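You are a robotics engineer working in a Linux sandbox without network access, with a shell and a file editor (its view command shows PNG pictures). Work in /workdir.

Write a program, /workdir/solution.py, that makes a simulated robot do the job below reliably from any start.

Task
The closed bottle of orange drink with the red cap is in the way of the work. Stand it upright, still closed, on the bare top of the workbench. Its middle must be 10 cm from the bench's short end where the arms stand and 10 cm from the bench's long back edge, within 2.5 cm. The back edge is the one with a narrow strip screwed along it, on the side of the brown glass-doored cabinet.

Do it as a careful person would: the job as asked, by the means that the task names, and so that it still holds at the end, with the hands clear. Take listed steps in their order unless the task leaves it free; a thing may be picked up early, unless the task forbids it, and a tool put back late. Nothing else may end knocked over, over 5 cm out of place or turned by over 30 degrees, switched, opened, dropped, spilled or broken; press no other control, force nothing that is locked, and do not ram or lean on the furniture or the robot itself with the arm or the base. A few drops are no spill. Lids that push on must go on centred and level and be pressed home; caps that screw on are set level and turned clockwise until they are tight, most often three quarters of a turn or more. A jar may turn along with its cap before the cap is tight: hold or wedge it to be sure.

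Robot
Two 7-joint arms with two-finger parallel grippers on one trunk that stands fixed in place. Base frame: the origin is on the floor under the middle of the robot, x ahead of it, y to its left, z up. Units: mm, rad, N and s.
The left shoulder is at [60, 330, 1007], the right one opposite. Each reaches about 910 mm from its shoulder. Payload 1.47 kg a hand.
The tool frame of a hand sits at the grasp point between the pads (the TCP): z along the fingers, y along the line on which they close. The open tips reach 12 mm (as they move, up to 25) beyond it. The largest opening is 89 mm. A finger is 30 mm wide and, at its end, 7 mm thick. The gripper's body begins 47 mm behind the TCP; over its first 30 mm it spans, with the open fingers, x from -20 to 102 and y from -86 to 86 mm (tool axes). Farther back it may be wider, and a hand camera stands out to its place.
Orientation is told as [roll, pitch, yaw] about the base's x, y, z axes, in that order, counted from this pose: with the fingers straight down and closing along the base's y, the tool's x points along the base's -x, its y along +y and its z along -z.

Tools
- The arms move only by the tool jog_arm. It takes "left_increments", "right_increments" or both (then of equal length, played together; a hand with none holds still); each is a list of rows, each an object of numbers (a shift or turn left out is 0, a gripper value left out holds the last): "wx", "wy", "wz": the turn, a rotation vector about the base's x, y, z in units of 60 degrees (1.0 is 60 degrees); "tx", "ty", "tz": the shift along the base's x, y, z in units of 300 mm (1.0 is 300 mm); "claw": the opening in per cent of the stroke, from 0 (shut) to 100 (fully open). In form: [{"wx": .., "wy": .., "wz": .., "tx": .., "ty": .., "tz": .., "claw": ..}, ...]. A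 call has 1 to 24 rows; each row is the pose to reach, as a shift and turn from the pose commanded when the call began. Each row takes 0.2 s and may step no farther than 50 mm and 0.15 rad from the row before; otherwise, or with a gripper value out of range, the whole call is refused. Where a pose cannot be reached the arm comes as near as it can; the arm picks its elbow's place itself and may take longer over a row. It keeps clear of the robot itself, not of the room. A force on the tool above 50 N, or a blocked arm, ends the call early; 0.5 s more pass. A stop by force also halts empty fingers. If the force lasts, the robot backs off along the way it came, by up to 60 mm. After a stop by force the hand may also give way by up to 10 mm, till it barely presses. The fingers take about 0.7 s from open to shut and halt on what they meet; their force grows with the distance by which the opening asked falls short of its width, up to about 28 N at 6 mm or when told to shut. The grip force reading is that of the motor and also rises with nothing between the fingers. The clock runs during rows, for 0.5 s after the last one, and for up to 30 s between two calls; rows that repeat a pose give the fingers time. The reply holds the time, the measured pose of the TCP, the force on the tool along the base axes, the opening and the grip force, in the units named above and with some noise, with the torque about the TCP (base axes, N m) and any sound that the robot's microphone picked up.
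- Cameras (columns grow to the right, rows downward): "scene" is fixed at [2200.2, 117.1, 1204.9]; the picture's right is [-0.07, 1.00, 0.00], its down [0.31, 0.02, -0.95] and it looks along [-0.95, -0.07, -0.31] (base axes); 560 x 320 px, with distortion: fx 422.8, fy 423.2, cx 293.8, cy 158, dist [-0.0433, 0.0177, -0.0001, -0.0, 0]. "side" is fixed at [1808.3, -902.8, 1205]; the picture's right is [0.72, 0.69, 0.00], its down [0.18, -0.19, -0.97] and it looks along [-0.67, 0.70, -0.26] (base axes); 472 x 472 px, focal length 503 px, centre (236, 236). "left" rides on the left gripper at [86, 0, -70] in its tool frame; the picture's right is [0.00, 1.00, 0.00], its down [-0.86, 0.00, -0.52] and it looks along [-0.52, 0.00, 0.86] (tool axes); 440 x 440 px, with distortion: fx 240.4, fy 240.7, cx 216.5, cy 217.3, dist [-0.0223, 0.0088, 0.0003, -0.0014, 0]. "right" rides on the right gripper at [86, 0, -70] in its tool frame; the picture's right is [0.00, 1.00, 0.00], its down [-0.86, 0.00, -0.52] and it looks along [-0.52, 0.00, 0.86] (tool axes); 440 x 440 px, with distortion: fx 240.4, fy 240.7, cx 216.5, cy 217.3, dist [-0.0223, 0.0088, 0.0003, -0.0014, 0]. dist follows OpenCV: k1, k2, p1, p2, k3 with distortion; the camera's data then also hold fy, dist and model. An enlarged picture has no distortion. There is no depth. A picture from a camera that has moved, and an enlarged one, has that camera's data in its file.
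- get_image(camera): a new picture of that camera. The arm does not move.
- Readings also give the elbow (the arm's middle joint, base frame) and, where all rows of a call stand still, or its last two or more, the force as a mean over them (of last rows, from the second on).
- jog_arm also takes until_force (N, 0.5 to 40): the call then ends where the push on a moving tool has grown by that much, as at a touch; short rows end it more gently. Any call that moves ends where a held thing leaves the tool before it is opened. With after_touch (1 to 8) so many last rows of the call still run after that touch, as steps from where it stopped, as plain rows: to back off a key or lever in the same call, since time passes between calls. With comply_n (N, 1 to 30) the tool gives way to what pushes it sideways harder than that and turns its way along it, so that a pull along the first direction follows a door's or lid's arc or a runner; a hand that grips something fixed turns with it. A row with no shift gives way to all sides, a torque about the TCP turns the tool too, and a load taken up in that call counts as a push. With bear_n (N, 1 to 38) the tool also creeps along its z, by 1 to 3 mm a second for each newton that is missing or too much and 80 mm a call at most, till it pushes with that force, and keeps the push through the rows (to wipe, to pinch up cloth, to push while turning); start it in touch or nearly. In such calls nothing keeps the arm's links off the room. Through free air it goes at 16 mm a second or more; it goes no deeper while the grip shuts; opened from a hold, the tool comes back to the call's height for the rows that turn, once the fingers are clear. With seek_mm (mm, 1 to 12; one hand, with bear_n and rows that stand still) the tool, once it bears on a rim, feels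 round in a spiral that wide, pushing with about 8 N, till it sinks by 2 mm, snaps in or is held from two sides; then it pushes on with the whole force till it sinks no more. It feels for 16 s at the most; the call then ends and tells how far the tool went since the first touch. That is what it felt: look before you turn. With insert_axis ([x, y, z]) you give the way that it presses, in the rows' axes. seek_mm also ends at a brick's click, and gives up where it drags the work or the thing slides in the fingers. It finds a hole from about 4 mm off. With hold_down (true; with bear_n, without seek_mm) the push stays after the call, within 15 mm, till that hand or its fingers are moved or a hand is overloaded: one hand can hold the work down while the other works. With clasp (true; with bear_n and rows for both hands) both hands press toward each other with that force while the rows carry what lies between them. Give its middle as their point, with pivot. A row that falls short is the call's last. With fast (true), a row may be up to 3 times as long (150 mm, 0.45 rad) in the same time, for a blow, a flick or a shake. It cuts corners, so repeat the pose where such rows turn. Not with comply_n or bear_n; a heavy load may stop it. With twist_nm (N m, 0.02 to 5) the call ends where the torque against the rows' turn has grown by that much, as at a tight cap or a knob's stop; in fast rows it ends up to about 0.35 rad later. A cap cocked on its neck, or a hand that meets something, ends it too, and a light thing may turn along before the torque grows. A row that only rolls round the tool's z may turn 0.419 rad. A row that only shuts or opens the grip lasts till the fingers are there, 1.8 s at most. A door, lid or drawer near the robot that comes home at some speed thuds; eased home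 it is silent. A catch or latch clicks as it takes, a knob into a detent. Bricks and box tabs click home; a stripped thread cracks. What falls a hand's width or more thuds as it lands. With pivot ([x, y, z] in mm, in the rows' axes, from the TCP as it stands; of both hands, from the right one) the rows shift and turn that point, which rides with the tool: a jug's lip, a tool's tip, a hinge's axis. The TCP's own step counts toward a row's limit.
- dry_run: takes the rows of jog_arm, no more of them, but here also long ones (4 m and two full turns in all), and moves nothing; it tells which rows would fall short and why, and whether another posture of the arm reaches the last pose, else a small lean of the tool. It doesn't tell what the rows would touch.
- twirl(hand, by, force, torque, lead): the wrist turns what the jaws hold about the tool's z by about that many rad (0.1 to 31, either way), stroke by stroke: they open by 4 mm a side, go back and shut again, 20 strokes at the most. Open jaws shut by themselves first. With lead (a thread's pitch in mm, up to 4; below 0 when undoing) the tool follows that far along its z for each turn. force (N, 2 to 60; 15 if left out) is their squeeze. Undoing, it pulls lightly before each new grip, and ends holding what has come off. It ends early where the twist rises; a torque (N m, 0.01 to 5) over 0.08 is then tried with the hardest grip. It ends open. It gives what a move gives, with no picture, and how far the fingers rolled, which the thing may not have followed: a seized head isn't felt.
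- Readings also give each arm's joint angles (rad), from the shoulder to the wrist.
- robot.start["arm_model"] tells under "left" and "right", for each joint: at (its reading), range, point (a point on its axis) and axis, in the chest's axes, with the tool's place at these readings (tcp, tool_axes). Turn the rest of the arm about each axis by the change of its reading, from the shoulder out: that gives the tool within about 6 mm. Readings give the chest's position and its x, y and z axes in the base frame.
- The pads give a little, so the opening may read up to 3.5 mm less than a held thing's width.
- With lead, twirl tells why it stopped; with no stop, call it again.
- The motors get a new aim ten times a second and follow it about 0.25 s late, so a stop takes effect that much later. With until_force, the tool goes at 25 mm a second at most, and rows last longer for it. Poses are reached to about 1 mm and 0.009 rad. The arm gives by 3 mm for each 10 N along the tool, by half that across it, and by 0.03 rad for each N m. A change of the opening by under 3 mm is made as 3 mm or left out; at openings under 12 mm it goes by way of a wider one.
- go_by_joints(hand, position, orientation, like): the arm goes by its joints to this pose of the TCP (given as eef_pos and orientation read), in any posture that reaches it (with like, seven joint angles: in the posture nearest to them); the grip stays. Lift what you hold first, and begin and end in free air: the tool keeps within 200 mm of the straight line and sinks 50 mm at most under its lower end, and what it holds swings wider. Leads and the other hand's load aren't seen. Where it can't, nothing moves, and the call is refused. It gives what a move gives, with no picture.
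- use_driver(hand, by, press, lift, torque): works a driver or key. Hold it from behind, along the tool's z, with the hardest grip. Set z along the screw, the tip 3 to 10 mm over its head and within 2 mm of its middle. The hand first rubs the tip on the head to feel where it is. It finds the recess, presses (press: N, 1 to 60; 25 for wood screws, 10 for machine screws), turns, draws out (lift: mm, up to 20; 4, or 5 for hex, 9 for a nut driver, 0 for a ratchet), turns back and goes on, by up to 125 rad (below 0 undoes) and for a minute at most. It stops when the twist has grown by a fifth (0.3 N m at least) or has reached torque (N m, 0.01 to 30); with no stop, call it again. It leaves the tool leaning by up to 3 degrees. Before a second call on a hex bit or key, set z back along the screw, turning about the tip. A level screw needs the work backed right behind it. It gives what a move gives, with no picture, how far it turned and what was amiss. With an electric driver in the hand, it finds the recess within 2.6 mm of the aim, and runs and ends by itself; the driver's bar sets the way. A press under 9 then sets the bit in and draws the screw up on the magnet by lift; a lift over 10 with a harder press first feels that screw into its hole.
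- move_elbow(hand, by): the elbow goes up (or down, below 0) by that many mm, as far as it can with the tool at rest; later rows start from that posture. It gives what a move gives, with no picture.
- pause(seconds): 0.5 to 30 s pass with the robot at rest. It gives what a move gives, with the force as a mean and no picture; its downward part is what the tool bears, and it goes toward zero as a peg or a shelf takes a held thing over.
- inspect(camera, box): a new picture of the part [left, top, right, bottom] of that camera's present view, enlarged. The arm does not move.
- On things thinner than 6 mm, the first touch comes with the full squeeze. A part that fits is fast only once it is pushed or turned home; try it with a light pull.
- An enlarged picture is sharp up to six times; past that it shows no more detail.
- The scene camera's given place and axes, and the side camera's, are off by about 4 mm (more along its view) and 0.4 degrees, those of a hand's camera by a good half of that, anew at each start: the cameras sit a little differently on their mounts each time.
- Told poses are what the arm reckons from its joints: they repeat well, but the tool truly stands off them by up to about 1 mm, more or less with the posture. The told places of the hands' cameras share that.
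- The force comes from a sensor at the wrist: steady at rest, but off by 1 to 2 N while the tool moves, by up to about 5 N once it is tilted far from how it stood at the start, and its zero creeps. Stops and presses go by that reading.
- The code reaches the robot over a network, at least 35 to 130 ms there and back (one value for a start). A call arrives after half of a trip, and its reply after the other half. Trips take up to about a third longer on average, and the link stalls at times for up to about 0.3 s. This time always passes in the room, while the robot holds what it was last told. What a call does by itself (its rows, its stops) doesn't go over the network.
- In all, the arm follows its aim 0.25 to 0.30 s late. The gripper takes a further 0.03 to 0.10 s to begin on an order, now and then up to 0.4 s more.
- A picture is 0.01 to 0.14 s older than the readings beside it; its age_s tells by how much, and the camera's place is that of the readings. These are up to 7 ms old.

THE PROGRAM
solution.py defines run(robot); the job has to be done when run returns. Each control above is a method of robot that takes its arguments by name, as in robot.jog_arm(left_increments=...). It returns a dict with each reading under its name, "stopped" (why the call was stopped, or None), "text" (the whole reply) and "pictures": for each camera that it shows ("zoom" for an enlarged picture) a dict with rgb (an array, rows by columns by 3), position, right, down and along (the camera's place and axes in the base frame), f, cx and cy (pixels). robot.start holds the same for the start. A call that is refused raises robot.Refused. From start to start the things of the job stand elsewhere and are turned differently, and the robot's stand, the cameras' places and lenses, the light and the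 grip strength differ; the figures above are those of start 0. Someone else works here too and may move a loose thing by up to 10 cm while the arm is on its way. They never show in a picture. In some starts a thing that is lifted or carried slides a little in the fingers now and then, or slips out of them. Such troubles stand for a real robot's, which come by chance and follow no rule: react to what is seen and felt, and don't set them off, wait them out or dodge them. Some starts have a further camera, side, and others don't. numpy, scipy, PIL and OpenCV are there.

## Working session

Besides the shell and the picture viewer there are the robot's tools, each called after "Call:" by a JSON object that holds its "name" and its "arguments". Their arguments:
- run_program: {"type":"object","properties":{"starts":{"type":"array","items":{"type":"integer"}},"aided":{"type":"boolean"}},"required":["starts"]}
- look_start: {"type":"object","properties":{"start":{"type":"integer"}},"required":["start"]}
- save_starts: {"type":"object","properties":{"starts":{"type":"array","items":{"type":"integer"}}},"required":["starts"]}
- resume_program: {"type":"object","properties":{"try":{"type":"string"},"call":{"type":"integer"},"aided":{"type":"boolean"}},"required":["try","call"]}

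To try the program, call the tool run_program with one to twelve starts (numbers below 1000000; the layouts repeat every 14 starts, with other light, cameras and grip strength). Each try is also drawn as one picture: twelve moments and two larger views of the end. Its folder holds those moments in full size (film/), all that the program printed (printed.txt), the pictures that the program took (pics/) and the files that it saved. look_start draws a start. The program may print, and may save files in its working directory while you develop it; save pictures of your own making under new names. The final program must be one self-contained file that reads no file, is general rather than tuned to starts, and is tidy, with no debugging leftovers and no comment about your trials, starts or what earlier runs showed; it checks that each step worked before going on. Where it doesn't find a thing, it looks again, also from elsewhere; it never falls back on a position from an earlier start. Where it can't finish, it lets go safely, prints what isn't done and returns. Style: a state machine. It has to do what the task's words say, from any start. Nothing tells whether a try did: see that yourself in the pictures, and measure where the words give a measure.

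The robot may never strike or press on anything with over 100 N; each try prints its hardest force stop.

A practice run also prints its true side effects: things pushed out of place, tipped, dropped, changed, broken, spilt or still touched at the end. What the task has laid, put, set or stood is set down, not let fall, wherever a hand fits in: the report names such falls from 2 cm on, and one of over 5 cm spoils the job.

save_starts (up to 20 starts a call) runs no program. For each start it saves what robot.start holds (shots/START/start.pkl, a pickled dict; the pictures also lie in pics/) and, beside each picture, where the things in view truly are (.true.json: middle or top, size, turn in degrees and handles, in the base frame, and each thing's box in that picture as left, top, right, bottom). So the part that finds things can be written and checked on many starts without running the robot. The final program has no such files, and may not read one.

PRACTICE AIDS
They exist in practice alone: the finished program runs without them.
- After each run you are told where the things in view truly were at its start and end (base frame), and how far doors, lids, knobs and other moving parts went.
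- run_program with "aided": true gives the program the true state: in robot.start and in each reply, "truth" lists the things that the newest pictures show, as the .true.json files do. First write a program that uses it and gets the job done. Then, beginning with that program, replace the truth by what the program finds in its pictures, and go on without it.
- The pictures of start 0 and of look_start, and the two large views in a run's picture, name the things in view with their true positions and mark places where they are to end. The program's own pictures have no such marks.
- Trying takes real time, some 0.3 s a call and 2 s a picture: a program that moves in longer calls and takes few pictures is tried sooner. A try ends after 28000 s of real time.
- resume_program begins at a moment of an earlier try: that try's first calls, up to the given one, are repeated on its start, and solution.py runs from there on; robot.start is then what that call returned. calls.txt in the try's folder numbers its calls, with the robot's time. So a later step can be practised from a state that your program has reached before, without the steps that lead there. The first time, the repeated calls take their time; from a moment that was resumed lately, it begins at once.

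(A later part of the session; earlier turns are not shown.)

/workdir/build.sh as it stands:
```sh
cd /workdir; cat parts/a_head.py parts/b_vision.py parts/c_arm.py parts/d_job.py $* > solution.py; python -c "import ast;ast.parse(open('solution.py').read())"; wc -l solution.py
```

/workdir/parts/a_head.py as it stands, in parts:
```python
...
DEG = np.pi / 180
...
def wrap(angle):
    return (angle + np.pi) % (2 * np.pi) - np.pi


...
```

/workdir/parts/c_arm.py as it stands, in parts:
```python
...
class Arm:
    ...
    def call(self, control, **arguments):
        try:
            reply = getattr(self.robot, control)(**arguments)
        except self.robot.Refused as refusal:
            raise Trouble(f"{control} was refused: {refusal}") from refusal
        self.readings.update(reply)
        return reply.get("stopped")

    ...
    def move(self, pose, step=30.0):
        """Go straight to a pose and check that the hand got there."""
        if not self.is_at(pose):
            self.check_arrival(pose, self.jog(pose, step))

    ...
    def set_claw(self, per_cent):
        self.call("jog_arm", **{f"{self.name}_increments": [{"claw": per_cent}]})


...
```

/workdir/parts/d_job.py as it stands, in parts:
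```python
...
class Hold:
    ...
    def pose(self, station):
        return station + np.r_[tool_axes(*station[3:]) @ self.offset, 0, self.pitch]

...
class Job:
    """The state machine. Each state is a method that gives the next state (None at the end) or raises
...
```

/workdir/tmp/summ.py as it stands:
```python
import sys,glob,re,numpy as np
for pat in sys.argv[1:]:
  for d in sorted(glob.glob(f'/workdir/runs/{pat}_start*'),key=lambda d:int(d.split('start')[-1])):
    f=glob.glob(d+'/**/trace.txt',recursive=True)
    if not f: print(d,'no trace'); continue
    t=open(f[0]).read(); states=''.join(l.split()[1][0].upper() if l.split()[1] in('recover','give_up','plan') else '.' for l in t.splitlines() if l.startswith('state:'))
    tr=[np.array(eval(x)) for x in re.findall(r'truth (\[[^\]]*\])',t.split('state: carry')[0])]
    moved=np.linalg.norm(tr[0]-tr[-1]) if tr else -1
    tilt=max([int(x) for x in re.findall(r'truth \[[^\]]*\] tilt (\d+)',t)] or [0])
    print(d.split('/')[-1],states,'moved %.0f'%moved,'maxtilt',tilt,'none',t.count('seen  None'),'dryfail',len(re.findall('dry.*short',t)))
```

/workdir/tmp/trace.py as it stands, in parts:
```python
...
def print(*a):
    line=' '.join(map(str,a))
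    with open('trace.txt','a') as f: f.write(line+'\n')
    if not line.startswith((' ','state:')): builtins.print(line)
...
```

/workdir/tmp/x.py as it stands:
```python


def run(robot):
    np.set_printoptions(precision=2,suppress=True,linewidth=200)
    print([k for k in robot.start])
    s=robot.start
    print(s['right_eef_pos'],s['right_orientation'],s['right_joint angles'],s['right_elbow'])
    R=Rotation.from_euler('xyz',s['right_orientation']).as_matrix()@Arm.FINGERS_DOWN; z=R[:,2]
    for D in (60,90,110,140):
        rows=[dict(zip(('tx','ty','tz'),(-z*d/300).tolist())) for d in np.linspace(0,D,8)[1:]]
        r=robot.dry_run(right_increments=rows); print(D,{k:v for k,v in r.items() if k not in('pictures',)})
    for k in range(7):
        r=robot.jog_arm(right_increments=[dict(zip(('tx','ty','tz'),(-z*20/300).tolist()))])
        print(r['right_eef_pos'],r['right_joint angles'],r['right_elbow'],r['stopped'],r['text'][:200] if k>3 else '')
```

```bash
cd /workdir && python tmp/summ.py 019; sed -n '/state: grasp/,/state: verify/p' runs/019_start203/trace.txt | cut -c1-112 | grep -v pause | head -48
```

```text
019_start103 ...P...... moved 2 maxtilt 0 none 0 dryfail 0
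019_start200 ...P...... moved 1 maxtilt 0 none 0 dryfail 0
019_start201 ...P...... moved 1 maxtilt 3 none 0 dryfail 0
019_start202 ...P...... moved 2 maxtilt 1 none 0 dryfail 0
019_start203 ...P......P...... moved 2 maxtilt 14 none 0 dryfail 0
019_start204 ...P...... moved 1 maxtilt 0 none 0 dryfail 0
019_start205 ...P...... moved 1 maxtilt 0 none 0 dryfail 0
019_start206 ...P...... moved 1 maxtilt 0 none 0 dryfail 0
019_start207 ...P...... moved 2 maxtilt 2 none 0 dryfail 0
019_start208 ...P...... moved 1 maxtilt 0 none 0 dryfail 0
019_start209 ...P...... moved 3 maxtilt 1 none 0 dryfail 0
019_start210 ...P...... moved 1 maxtilt 0 none 0 dryfail 0
state: grasp
      truth [753.0, -276.0, 832.0] tilt 0 ahead -7.1 up -7.9 lean 0.0 axis at tcp -7.1 cap [753.0, -276.0, 922.0
      seen  [ 753.4 -277.9  830.5] tilt 0.0
     40.3 jog_a r [ 756. -283.  840.] [-56.  10.] open 46.8 F [-0.4  0.1  2.3] q [ 0.6  1.  -0.3  1.4 -1.4  1.1 
      truth [752.0, -278.0, 832.0] tilt 0 ahead -5.9 up -8.4 lean 0.0 axis at tcp -5.9 cap [752.0, -278.0, 922.0
      seen  [ 752.1 -279.6  830.5] tilt 0.0
state: carry
     42.1 jog_a r [ 755. -283.  861.] [-56.  10.] open 46.8 F [ 0.4  0.  -3.9] q [ 0.6  0.9 -0.4  1.5 -1.4  1.1 
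      truth [751.0, -278.0, 842.0] tilt 14 ahead -6.6 up -18.6 lean -13.5 axis at tcp -11.1 cap [740.0, -260.0, 
      seen  [ 752.6 -279.   840.4] tilt 14.0
the bottle has slid in the fingers
     43.6 jog_a r [ 759. -287.  871.] [-56.  24.] open 46.8 F [ 0.5 -0.1 -4.2] q [ 0.5  0.8 -0.3  1.5 -1.2  1.  
      truth [752.0, -278.0, 851.0] tilt 1 ahead -11.2 up -19.7 lean -1.4 axis at tcp -11.6 cap [751.0, -276.0, 9
      seen  [ 753.  -278.9  848.9] tilt 2.1
the bottle has slid in the fingers
     44.5 jog_a r [ 760. -288.  873.] [-56.  26.] open 46.8 F [ 0.7 -0.1 -4. ] q [ 0.5  0.8 -0.3  1.5 -1.2  1.  
      truth [753.0, -278.0, 855.0] tilt 1 ahead -11.8 up -18.4 lean 0.5 axis at tcp -11.6 cap [753.0, -279.0, 94
      seen  [ 753.6 -279.1  852.4] tilt 0.5
     46.3 jog_a r [ 701. -224.  873.] [-48.  26.] open 46.8 F [ 0.7 -0.5 -4.8] q [ 0.6  0.6 -0.2  1.7 -1.3  1.  
      truth [693.0, -215.0, 854.0] tilt 1 ahead -11.7 up -18.6 lean 1.3 axis at tcp -11.2 cap [695.0, -216.0, 94
      seen  [ 693.9 -215.6  851.6] tilt 0.6
     48.1 jog_a r [ 645. -159.  874.] [-40.  25.] open 46.8 F [ 1.3  0.  -4. ] q [ 0.8  0.5 -0.2  1.9 -1.4  1.  
      truth [636.0, -151.0, 855.0] tilt 0 ahead -11.8 up -19.4 lean 0.5 axis at tcp -11.6 cap [637.0, -151.0, 94
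      seen  [ 637.  -151.9  853. ] tilt 0.4
the hold has become poor: the bottle is set down here
state: set_down
     51.5 jog_a r [ 645. -158.  851.] [-40.  25.] open 46.8 F [ 0.8  0.  -3.3] q [ 0.7  0.6 -0.2  1.9 -1.4  1.  
     53.6 jog_a r [ 645. -158.  851.] [-40.  25.] open 46.8 F [-0.5 -0.4  0.7] q [ 0.7  0.6 -0.2  1.9 -1.4  1.  
      truth [636.0, -150.0, 832.0] tilt 0 ahead -11.7 up -19.0 lean 0.4 axis at tcp -11.6 cap [636.0, -151.0, 92
      seen  [ 636.7 -151.2  829.7] tilt 0.5
state: release
     56.9 jog_a r [ 645. -158.  851.] [-40.  25.] open 88.8 F [ 0.6 -0.4  0. ] q [ 0.7  0.6 -0.2  1.9 -1.4  1.  
     58.5 jog_a r [ 579. -103.  891.] [-40.  26.] open 88.8 F [ 0.9  0.  -0.2] q [ 0.9  0.4 -0.1  2.  -1.3  1.1 
state: verify
state: grasp
      truth [635.0, -150.0, 832.0] tilt 0 ahead -7.8 up -7.6 lean 0.0 axis at tcp -7.8 cap [635.0, -150.0, 922.0
      seen  [ 635.7 -151.6  830.5] tilt 0.0
     69.9 jog_a r [ 640. -156.  840.] [-43.  10.] open 46.8 F [0.3 0.2 0.3] q [ 0.8  0.7 -0.2  1.8 -1.5  1.3  2.
      truth [635.0, -151.0, 832.0] tilt 0 ahead -6.8 up -8.2 lean 0.0 axis at tcp -6.8 cap [635.0, -151.0, 922.0
      seen  [ 635.8 -152.7  830.5] tilt 0.0
state: carry
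     71.2 jog_a r [ 640. -156.  861.] [-43.  10.] open 46.8 F [ 0.6 -0.2 -3.9] q [ 0.8  0.7 -0.2  1.9 -1.5  1.3 
      truth [635.0, -151.0, 853.0] tilt 0 ahead -7.0 up -7.9 lean 0.0 axis at tcp -7.0 cap [635.0, -151.0, 943.0
      seen  [ 636.2 -152.5  851.3] tilt 0.5
     72.9 jog_a r [582. -92. 863.] [-35.  10.] open 46.8 F [ 0.8 -0.1 -4.2] q [ 0.9  0.6 -0.1  2.  -1.6  1.3  2.
      truth [576.0, -88.0, 852.0] tilt 1 ahead -7.4 up -10.7 lean -0.9 axis at tcp -7.6 cap [575.0, -87.0, 942.0
      seen  [578.  -88.9 850.2] tilt 1.8
     74.8 jog_a r [525. -26. 862.] [-26.  10.] open 46.8 F [ 0.4  0.2 -4.1] q [ 1.   0.6 -0.   2.  -1.6  1.3  2.
```

Call:
{"name": "run_program", "arguments": {"starts": [300,301,302,303,304,305,306,307,308,309,310,311], "aided": true}}

```text
start 300: the program ran to its end; ended at 65 s after 57 calls; force stops 0; side effects: none; picture: runs/020_start300/film.png
truly, at the start (base frame, mm): drink bottle middle [696.0, 469.0, 832.0], turned 33.0 degrees; near bench end top [590.0, 700.0, 720.0], turned 0.0 degrees; bottle cap middle [696.0, 469.0, 922.0], turned 33.0 degrees; wooden hand plane middle [371.0, 793.0, 755.0], turned 12.0 degrees
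truly, at the end (base frame, mm): drink bottle middle [300.0, 351.0, 814.0], turned 41.0 degrees; near bench end top [590.0, 700.0, 720.0], turned 0.0 degrees; bottle cap middle [300.0, 351.0, 904.0], turned 41.0 degrees
done: the bottle stands 102 mm from the back edge and 102 mm from the near end

start 301: the program ran to its end; ended at 63 s after 58 calls; force stops 0; side effects: none; picture: runs/020_start301/film.png
truly, at the start (base frame, mm): drink bottle middle [753.0, -276.0, 832.0], turned 140.0 degrees; near bench end top [912.0, 78.0, 720.0], turned -45.0 degrees; bottle cap middle [753.0, -276.0, 922.0], turned 140.0 degrees
truly, at the end (base frame, mm): drink bottle middle [455.0, 45.0, 814.0], turned 179.0 degrees; near bench end top [912.0, 78.0, 720.0], turned -45.0 degrees; bottle cap middle [455.0, 45.0, 904.0], turned 179.0 degrees
done: the bottle stands 100 mm from the back edge and 102 mm from the near end

start 302: the program ran to its end; ended at 64 s after 58 calls; force stops 0; side effects: none; picture: runs/020_start302/film.png
truly, at the start (base frame, mm): drink bottle middle [676.0, -257.0, 832.0], turned 78.0 degrees; near bench end top [841.0, 78.0, 720.0], turned -45.0 degrees; bottle cap middle [676.0, -257.0, 922.0], turned 78.0 degrees; wooden hand plane middle [752.0, 299.0, 755.0], turned -33.0 degrees
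truly, at the end (base frame, mm): drink bottle middle [391.0, 33.0, 814.0], turned 130.0 degrees; near bench end top [841.0, 78.0, 720.0], turned -45.0 degrees; bottle cap middle [391.0, 33.0, 904.0], turned 130.0 degrees
done: the bottle stands 101 mm from the back edge and 100 mm from the near end

start 303: the program ran to its end; ended at 61 s after 57 calls; force stops 0; side effects: none; picture: runs/020_start303/film.png
truly, at the start (base frame, mm): drink bottle middle [822.0, 70.0, 832.0], turned -93.0 degrees; near bench end top [877.0, 113.0, 720.0], turned -45.0 degrees; wooden hand plane middle [788.0, 334.0, 755.0], turned -33.0 degrees; bottle cap middle [822.0, 70.0, 922.0], turned -93.0 degrees
truly, at the end (base frame, mm): drink bottle middle [423.0, 69.0, 814.0], turned -79.0 degrees; near bench end top [877.0, 113.0, 720.0], turned -45.0 degrees; bottle cap middle [423.0, 69.0, 904.0], turned -79.0 degrees
done: the bottle stands 101 mm from the back edge and 99 mm from the near end

start 304: the program ran to its end; ended at 65 s after 58 calls; force stops 0; side effects: none; picture: runs/020_start304/film.png
truly, at the start (base frame, mm): drink bottle middle [803.0, -215.0, 832.0], turned 53.0 degrees; near bench end top [877.0, 113.0, 720.0], turned -45.0 degrees; bottle cap middle [803.0, -215.0, 922.0], turned 53.0 degrees
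truly, at the end (base frame, mm): drink bottle middle [423.0, 72.0, 814.0], turned 108.0 degrees; near bench end top [877.0, 113.0, 720.0], turned -45.0 degrees; bottle cap middle [423.0, 72.0, 904.0], turned 108.0 degrees
done: the bottle stands 98 mm from the back edge and 101 mm from the near end

start 305: the program ran to its end; ended at 65 s after 60 calls; force stops 0; side effects: none; picture: runs/020_start305/film.png
truly, at the start (base frame, mm): drink bottle middle [699.0, -154.0, 832.0], turned 128.0 degrees; near bench end top [891.0, -28.0, 720.0], turned -135.0 degrees
truly, at the end (base frame, mm): drink bottle middle [849.0, 423.0, 814.0], turned -173.0 degrees; near bench end top [891.0, -28.0, 720.0], turned -135.0 degrees; bottle cap middle [849.0, 423.0, 904.0], turned -173.0 degrees
the bottle has slid in the fingers
the bottle has slid in the fingers
done: the bottle stands 99 mm from the back edge and 99 mm from the near end

start 306: the program ran to its end; ended at 68 s after 62 calls; force stops 0; side effects: none; picture: runs/020_start306/film.png
truly, at the start (base frame, mm): drink bottle middle [753.0, -90.0, 832.0], turned 22.0 degrees; near bench end top [947.0, 114.0, 720.0], turned -45.0 degrees; bottle cap middle [753.0, -90.0, 922.0], turned 22.0 degrees
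truly, at the end (base frame, mm): drink bottle middle [502.0, 73.0, 814.0], turned 43.0 degrees; near bench end top [947.0, 114.0, 720.0], turned -45.0 degrees; bottle cap middle [502.0, 73.0, 904.0], turned 43.0 degrees
the bottle has slid in the fingers
the bottle has slid in the fingers
the hold has become poor: the bottle is set down here
done: the bottle stands 104 mm from the back edge and 102 mm from the near end

start 307: the program ran to its end; ended at 56 s after 53 calls; force stops 0; side effects: none; picture: runs/020_start307/film.png
truly, at the start (base frame, mm): drink bottle middle [702.0, 48.0, 832.0], turned -141.0 degrees; near bench end top [877.0, 113.0, 720.0], turned -45.0 degrees; bottle cap middle [702.0, 48.0, 922.0], turned -141.0 degrees
truly, at the end (base frame, mm): drink bottle middle [424.0, 75.0, 814.0], turned -124.0 degrees; near bench end top [877.0, 113.0, 720.0], turned -45.0 degrees; bottle cap middle [424.0, 75.0, 904.0], turned -124.0 degrees
the bottle has slid in the fingers
done: the bottle stands 99 mm from the back edge and 102 mm from the near end

start 308: the program ran to its end; ended at 69 s after 59 calls; force stops 0; side effects: none; picture: runs/020_start308/film.png
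truly, at the start (base frame, mm): drink bottle middle [875.0, -82.0, 832.0], turned -66.0 degrees; near bench end top [841.0, 78.0, 720.0], turned -45.0 degrees
truly, at the end (base frame, mm): drink bottle middle [390.0, 35.0, 814.0], turned 27.0 degrees; near bench end top [841.0, 78.0, 720.0], turned -45.0 degrees; bottle cap middle [390.0, 35.0, 904.0], turned 27.0 degrees
done: the bottle stands 99 mm from the back edge and 100 mm from the near end

start 309: the program ran to its end; ended at 63 s after 57 calls; force stops 0; side effects: none; picture: runs/020_start309/film.png
truly, at the start (base frame, mm): drink bottle middle [678.0, -307.0, 832.0], turned 161.0 degrees; near bench end top [877.0, 113.0, 720.0], turned -45.0 degrees; bottle cap middle [678.0, -307.0, 922.0], turned 161.0 degrees
truly, at the end (base frame, mm): drink bottle middle [424.0, 76.0, 814.0], turned -148.0 degrees; near bench end top [877.0, 113.0, 720.0], turned -45.0 degrees; bottle cap middle [424.0, 76.0, 904.0], turned -148.0 degrees
done: the bottle stands 100 mm from the back edge and 101 mm from the near end

start 310: the program ran to its end; ended at 65 s after 59 calls; force stops 0; side effects: none; picture: runs/020_start310/film.png
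truly, at the start (base frame, mm): drink bottle middle [787.0, -309.0, 832.0], turned 34.0 degrees; near bench end top [841.0, 78.0, 720.0], turned -45.0 degrees; bottle cap middle [787.0, -309.0, 922.0], turned 34.0 degrees; wooden hand plane middle [752.0, 299.0, 755.0], turned -33.0 degrees
truly, at the end (base frame, mm): drink bottle middle [394.0, 36.0, 814.0], turned 108.0 degrees; near bench end top [841.0, 78.0, 720.0], turned -45.0 degrees; bottle cap middle [394.0, 36.0, 904.0], turned 108.0 degrees
done: the bottle stands 99 mm from the back edge and 102 mm from the near end

start 311: the program ran to its end; ended at 68 s after 61 calls; force stops 0; side effects: none; picture: runs/020_start311/film.png
truly, at the start (base frame, mm): drink bottle middle [728.0, -336.0, 832.0], turned 104.0 degrees; near bench end top [841.0, 78.0, 720.0], turned -45.0 degrees; bottle cap middle [728.0, -336.0, 922.0], turned 104.0 degrees
truly, at the end (base frame, mm): drink bottle middle [389.0, 33.0, 814.0], turned -178.0 degrees; bottle cap middle [389.0, 33.0, 904.0], turned -178.0 degrees
done: the bottle stands 98 mm from the back edge and 101 mm from the near end
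```

Call:
{"name": "run_program", "arguments": {"starts": [312,313,314,315,316,317,318,319,320,321,322,323], "aided": true}}

```text
start 312: the program ran to its end; ended at 62 s after 53 calls; force stops 0; side effects: none; picture: runs/021_start312/film.png
truly, at the start (base frame, mm): drink bottle middle [742.0, 11.0, 832.0], turned -46.0 degrees; near bench end top [912.0, 149.0, 720.0], turned -45.0 degrees; bottle cap middle [742.0, 11.0, 922.0], turned -46.0 degrees
truly, at the end (base frame, mm): drink bottle middle [459.0, 109.0, 814.0], turned -19.0 degrees; near bench end top [912.0, 149.0, 720.0], turned -45.0 degrees; bottle cap middle [459.0, 109.0, 904.0], turned -19.0 degrees
done: the bottle stands 99 mm from the back edge and 101 mm from the near end

start 313: the program ran to its end; ended at 65 s after 56 calls; force stops 0; side effects: none; picture: runs/021_start313/film.png
truly, at the start (base frame, mm): drink bottle middle [690.0, -234.0, 832.0], turned -124.0 degrees; near bench end top [912.0, 78.0, 720.0], turned -45.0 degrees; bottle cap middle [690.0, -234.0, 922.0], turned -124.0 degrees
truly, at the end (base frame, mm): drink bottle middle [464.0, 35.0, 814.0], turned -92.0 degrees; near bench end top [912.0, 78.0, 720.0], turned -45.0 degrees; bottle cap middle [464.0, 35.0, 904.0], turned -92.0 degrees
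done: the bottle stands 102 mm from the back edge and 100 mm from the near end

start 314: the program ran to its end; ended at 60 s after 57 calls; force stops 0; side effects: none; picture: runs/021_start314/film.png
truly, at the start (base frame, mm): drink bottle middle [696.0, 469.0, 832.0], turned 33.0 degrees; near bench end top [590.0, 700.0, 720.0], turned 0.0 degrees; bottle cap middle [696.0, 469.0, 922.0], turned 33.0 degrees; wooden hand plane middle [371.0, 793.0, 755.0], turned 12.0 degrees
truly, at the end (base frame, mm): drink bottle middle [300.0, 350.0, 814.0], turned 42.0 degrees; near bench end top [590.0, 700.0, 720.0], turned 0.0 degrees; bottle cap middle [300.0, 350.0, 904.0], turned 42.0 degrees
done: the bottle stands 101 mm from the back edge and 100 mm from the near end

start 315: the program ran to its end; ended at 64 s after 63 calls; force stops 0; side effects: none; picture: runs/021_start315/film.png
truly, at the start (base frame, mm): drink bottle middle [753.0, -276.0, 832.0], turned 140.0 degrees; near bench end top [912.0, 78.0, 720.0], turned -45.0 degrees; bottle cap middle [753.0, -276.0, 922.0], turned 140.0 degrees
truly, at the end (base frame, mm): drink bottle middle [452.0, 43.0, 814.0], turned 178.0 degrees; near bench end top [912.0, 78.0, 720.0], turned -45.0 degrees; bottle cap middle [452.0, 43.0, 904.0], turned 178.0 degrees
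the bottle has slid in the fingers
the bottle has slid in the fingers
the bottle has slid in the fingers
done: the bottle stands 102 mm from the back edge and 99 mm from the near end

start 316: the program ran to its end; ended at 64 s after 58 calls; force stops 0; side effects: none; picture: runs/021_start316/film.png
truly, at the start (base frame, mm): drink bottle middle [676.0, -257.0, 832.0], turned 78.0 degrees; near bench end top [841.0, 78.0, 720.0], turned -45.0 degrees; bottle cap middle [676.0, -257.0, 922.0], turned 78.0 degrees
truly, at the end (base frame, mm): drink bottle middle [394.0, 39.0, 814.0], turned 148.0 degrees; near bench end top [841.0, 78.0, 720.0], turned -45.0 degrees; bottle cap middle [394.0, 39.0, 904.0], turned 148.0 degrees
done: the bottle stands 98 mm from the back edge and 101 mm from the near end

start 317: the program ran to its end; ended at 61 s after 56 calls; force stops 0; side effects: none; picture: runs/021_start317/film.png
truly, at the start (base frame, mm): drink bottle middle [822.0, 70.0, 832.0], turned -93.0 degrees; near bench end top [877.0, 113.0, 720.0], turned -45.0 degrees
truly, at the end (base frame, mm): drink bottle middle [423.0, 73.0, 814.0], turned -75.0 degrees; near bench end top [877.0, 113.0, 720.0], turned -45.0 degrees; bottle cap middle [423.0, 73.0, 904.0], turned -75.0 degrees
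the bottle has slid in the fingers
done: the bottle stands 100 mm from the back edge and 99 mm from the near end

start 318: the program ran to its end; ended at 67 s after 57 calls; force stops 0; side effects: none; picture: runs/021_start318/film.png
truly, at the start (base frame, mm): drink bottle middle [803.0, -215.0, 832.0], turned 53.0 degrees; near bench end top [877.0, 113.0, 720.0], turned -45.0 degrees; bottle cap middle [803.0, -215.0, 922.0], turned 53.0 degrees; wooden hand plane middle [788.0, 334.0, 755.0], turned -33.0 degrees
truly, at the end (base frame, mm): drink bottle middle [422.0, 72.0, 814.0], turned 77.0 degrees; near bench end top [877.0, 113.0, 720.0], turned -45.0 degrees; bottle cap middle [422.0, 72.0, 904.0], turned 77.0 degrees
done: the bottle stands 102 mm from the back edge and 101 mm from the near end

start 319: the program ran to its end; ended at 89 s after 86 calls; force stops 0; side effects: none; picture: runs/021_start319/film.png
truly, at the start (base frame, mm): drink bottle middle [699.0, -154.0, 832.0], turned 128.0 degrees; near bench end top [891.0, -28.0, 720.0], turned -135.0 degrees
truly, at the end (base frame, mm): drink bottle middle [854.0, 427.0, 814.0], turned -172.0 degrees; near bench end top [891.0, -28.0, 720.0], turned -135.0 degrees; bottle cap middle [854.0, 427.0, 904.0], turned -172.0 degrees
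the bottle has slid in the fingers
the hold has become poor: the bottle is set down here
done: the bottle stands 99 mm from the back edge and 102 mm from the near end

start 320: the program ran to its end; ended at 60 s after 56 calls; force stops 0; side effects: none; picture: runs/021_start320/film.png
truly, at the start (base frame, mm): drink bottle middle [753.0, -90.0, 832.0], turned 22.0 degrees; near bench end top [948.0, 113.0, 720.0], turned -45.0 degrees; bottle cap middle [753.0, -90.0, 922.0], turned 22.0 degrees
truly, at the end (base frame, mm): drink bottle middle [500.0, 71.0, 814.0], turned 43.0 degrees; near bench end top [948.0, 113.0, 720.0], turned -45.0 degrees; bottle cap middle [500.0, 71.0, 904.0], turned 43.0 degrees
done: the bottle stands 103 mm from the back edge and 100 mm from the near end

start 321: the program ran to its end; ended at 59 s after 53 calls; force stops 0; side effects: none; picture: runs/021_start321/film.png
truly, at the start (base frame, mm): drink bottle middle [702.0, 48.0, 832.0], turned -141.0 degrees; near bench end top [877.0, 113.0, 720.0], turned -45.0 degrees; bottle cap middle [702.0, 48.0, 922.0], turned -141.0 degrees
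truly, at the end (base frame, mm): drink bottle middle [424.0, 74.0, 814.0], turned -124.0 degrees; near bench end top [877.0, 113.0, 720.0], turned -45.0 degrees; bottle cap middle [424.0, 74.0, 904.0], turned -124.0 degrees
done: the bottle stands 100 mm from the back edge and 100 mm from the near end

start 322: the program ran to its end; ended at 71 s after 58 calls; force stops 0; side effects: none; picture: runs/021_start322/film.png
truly, at the start (base frame, mm): drink bottle middle [875.0, -82.0, 832.0], turned -66.0 degrees; near bench end top [841.0, 78.0, 720.0], turned -45.0 degrees; bottle cap middle [875.0, -82.0, 922.0], turned -66.0 degrees; large laminated panel middle [920.0, -121.0, 729.0], turned 15.0 degrees
truly, at the end (base frame, mm): drink bottle middle [394.0, 40.0, 814.0], turned 25.0 degrees; near bench end top [841.0, 78.0, 720.0], turned -45.0 degrees; bottle cap middle [394.0, 40.0, 904.0], turned 25.0 degrees
done: the bottle stands 98 mm from the back edge and 100 mm from the near end

start 323: the program ran to its end; ended at 65 s after 58 calls; force stops 0; side effects: none; picture: runs/021_start323/film.png
truly, at the start (base frame, mm): drink bottle middle [678.0, -307.0, 832.0], turned 161.0 degrees; near bench end top [877.0, 113.0, 720.0], turned -45.0 degrees; bottle cap middle [678.0, -307.0, 922.0], turned 161.0 degrees
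truly, at the end (base frame, mm): drink bottle middle [419.0, 73.0, 814.0], turned -152.0 degrees; near bench end top [877.0, 113.0, 720.0], turned -45.0 degrees; bottle cap middle [419.0, 73.0, 904.0], turned -152.0 degrees
done: the bottle stands 102 mm from the back edge and 100 mm from the near end
```

```bash
cd /workdir && cat > tmp/inject.py <<'E'


# ---- development: faults of my own making, to exercise the recovery
_traced = run
def run(robot):
    rng=np.random.default_rng(int(np.asarray(robot.start['pictures']['left']['rgb']).sum()))
    bring=Job.bring_to; n=[0]; when=rng.integers(2,5)
    def faulty(self,station):
        n[0]+=1
        if n[0]==when:
            a=self.arm; key=f'{a.name}_increments'; p=a.pose; goal=self.hold.pose(station); goal[3]=p[3]+wrap(goal[3]-p[3])
            if MODE=='drop':
                rows=a.rows(np.linspace(p,goal,7)[1:])
                for k,r in enumerate(rows[key]): r['claw']=70 if 1<=k<=3 else 0
                a.call('jog_arm',**rows)
            if MODE=='topple':
                a.move(p+[0,0,-8,0,28*DEG]); a.set_claw(100); a.call('pause',seconds=1.5); a.set_claw(0)
            print('injected',MODE,'at leg',when)
        return bring(self,station)
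    Job.bring_to=faulty
    _traced(robot)
E
mk(){ (cat tmp/trace.py; printf "\nMODE='$1'\n"; cat tmp/inject.py) > tmp/x.py; sh build.sh tmp/x.py; }; mk topple
```

```text
1025 solution.py
```

Call:
{"name": "run_program", "arguments": {"starts": [0,1,4,6,9,11], "aided": true}}

```text
start 0: the program ran to its end; ended at 129 s after 132 calls; force stops 0; side effects: drink tipped; drink was dropped, not set down; picture: runs/022_start0/film.png
truly, at the start (base frame, mm): drink bottle middle [875.0, -82.0, 832.0], turned -66.0 degrees; near bench end top [841.0, 78.0, 720.0], turned -45.0 degrees
truly, at the end (base frame, mm): drink bottle middle [620.0, 59.0, 761.0], turned 167.0 degrees; bottle cap middle [637.0, 145.0, 737.0], turned 167.0 degrees; wooden hand plane middle [752.0, 299.0, 755.0], turned -33.0 degrees
the bottle has slid in the fingers
injected topple at leg 4
trouble: the bottle has left the fingers
trouble: the bottle is not in view
trouble: the bottle is not in view
trouble: the bottle is not in view
trouble: the bottle is not in view
trouble: the bottle is not in view
trouble: the bottle is not in view
trouble: the bottle is not in view
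not done: the bottle has not been stood in its place (the bottle is not in view)

start 1: the program ran to its end; ended at 207 s after 74 calls; force stops 0; side effects: drink tipped; drink was dropped, not set down; picture: runs/022_start1/film.png
truly, at the start (base frame, mm): drink bottle middle [678.0, -307.0, 832.0], turned 161.0 degrees; near bench end top [877.0, 113.0, 720.0], turned -45.0 degrees; bottle cap middle [678.0, -307.0, 922.0], turned 161.0 degrees
truly, at the end (base frame, mm): drink bottle middle [709.0, -373.0, 766.0], turned -154.0 degrees; near bench end top [877.0, 113.0, 720.0], turned -45.0 degrees; bottle cap middle [748.0, -454.0, 765.0], turned -154.0 degrees
injected topple at leg 2
trouble: the bottle has left the fingers
trouble: no arm can take the bottle toward its place
trouble: no arm can take the bottle toward its place
trouble: no arm can take the bottle toward its place
trouble: no arm can take the bottle toward its place
trouble: no arm can take the bottle toward its place
trouble: no arm can take the bottle toward its place
trouble: no arm can take the bottle toward its place
not done: the bottle has not been stood in its place (no arm can take the bottle toward its place)

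start 4: the program ran to its end; ended at 200 s after 112 calls; force stops 0; side effects: drink tipped; drink was dropped, not set down; picture: runs/022_start4/film.png
truly, at the start (base frame, mm): drink bottle middle [742.0, 11.0, 832.0], turned -46.0 degrees; near bench end top [912.0, 148.0, 720.0], turned -45.0 degrees; bottle cap middle [742.0, 11.0, 922.0], turned -46.0 degrees
truly, at the end (base frame, mm): drink bottle middle [734.0, 74.0, 766.0], turned -61.0 degrees; near bench end top [912.0, 148.0, 720.0], turned -45.0 degrees
injected topple at leg 3
trouble: the bottle has left the fingers
trouble: no arm can take the bottle toward its place
trouble: no arm can take the bottle toward its place
trouble: no arm can take the bottle toward its place
trouble: no arm can take the bottle toward its place
trouble: no arm can take the bottle toward its place
trouble: no arm can take the bottle toward its place
trouble: no arm can take the bottle toward its place
not done: the bottle has not been stood in its place (no arm can take the bottle toward its place)

start 6: the program ran to its end; ended at 121 s after 77 calls; force stops 0; side effects: drink tipped; drink was dropped, not set down; picture: runs/022_start6/film.png
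truly, at the start (base frame, mm): drink bottle middle [696.0, 469.0, 832.0], turned 33.0 degrees; near bench end top [590.0, 700.0, 720.0], turned 0.0 degrees; bottle cap middle [696.0, 469.0, 922.0], turned 33.0 degrees; wooden hand plane middle [371.0, 793.0, 755.0], turned 12.0 degrees
truly, at the end (base frame, mm): drink bottle middle [536.0, 495.0, 766.0], turned 3.0 degrees; near bench end top [590.0, 700.0, 720.0], turned 0.0 degrees; bottle cap middle [531.0, 586.0, 766.0], turned 3.0 degrees
injected topple at leg 4
trouble: the bottle has left the fingers
trouble: no arm can take the bottle toward its place
trouble: no arm can take the bottle toward its place
trouble: no arm can take the bottle toward its place
trouble: no arm can take the bottle toward its place
trouble: no arm can take the bottle toward its place
trouble: no arm can take the bottle toward its place
trouble: no arm can take the bottle toward its place
not done: the bottle has not been stood in its place (no arm can take the bottle toward its place)

start 9: the program ran to its end; ended at 156 s after 75 calls; force stops 0; side effects: drink tipped; drink was dropped, not set down; picture: runs/022_start9/film.png
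truly, at the start (base frame, mm): drink bottle middle [822.0, 70.0, 832.0], turned -93.0 degrees; near bench end top [877.0, 113.0, 720.0], turned -45.0 degrees; wooden hand plane middle [788.0, 334.0, 755.0], turned -33.0 degrees; bottle cap middle [822.0, 70.0, 922.0], turned -93.0 degrees
truly, at the end (base frame, mm): drink bottle middle [753.0, 221.0, 748.0], turned -71.0 degrees; near bench end top [877.0, 113.0, 720.0], turned -45.0 degrees; bottle cap middle [838.0, 252.0, 748.0], turned -71.0 degrees
injected topple at leg 3
trouble: the bottle has left the fingers
trouble: no arm can take the bottle toward its place
trouble: no arm can take the bottle toward its place
trouble: no arm can take the bottle toward its place
trouble: no arm can take the bottle toward its place
trouble: no arm can take the bottle toward its place
trouble: no arm can take the bottle toward its place
trouble: no arm can take the bottle toward its place
not done: the bottle has not been stood in its place (no arm can take the bottle toward its place)

start 11: the program ran to its end; ended at 220 s after 114 calls; force stops 0; side effects: drink tipped; drink was dropped, not set down; picture: runs/022_start11/film.png
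truly, at the start (base frame, mm): drink bottle middle [699.0, -154.0, 832.0], turned 128.0 degrees; near bench end top [891.0, -28.0, 720.0], turned -135.0 degrees
truly, at the end (base frame, mm): drink bottle middle [828.0, 4.0, 766.0], turned -89.0 degrees; near bench end top [891.0, -28.0, 720.0], turned -135.0 degrees
injected topple at leg 4
trouble: the bottle has left the fingers
trouble: no arm can take the bottle toward its place
trouble: no arm can take the bottle toward its place
trouble: no arm can take the bottle toward its place
trouble: no arm can take the bottle toward its place
trouble: no arm can take the bottle toward its place
trouble: no arm can take the bottle toward its place
trouble: no arm can take the bottle toward its place
not done: the bottle has not been stood in its place (no arm can take the bottle toward its place)
```

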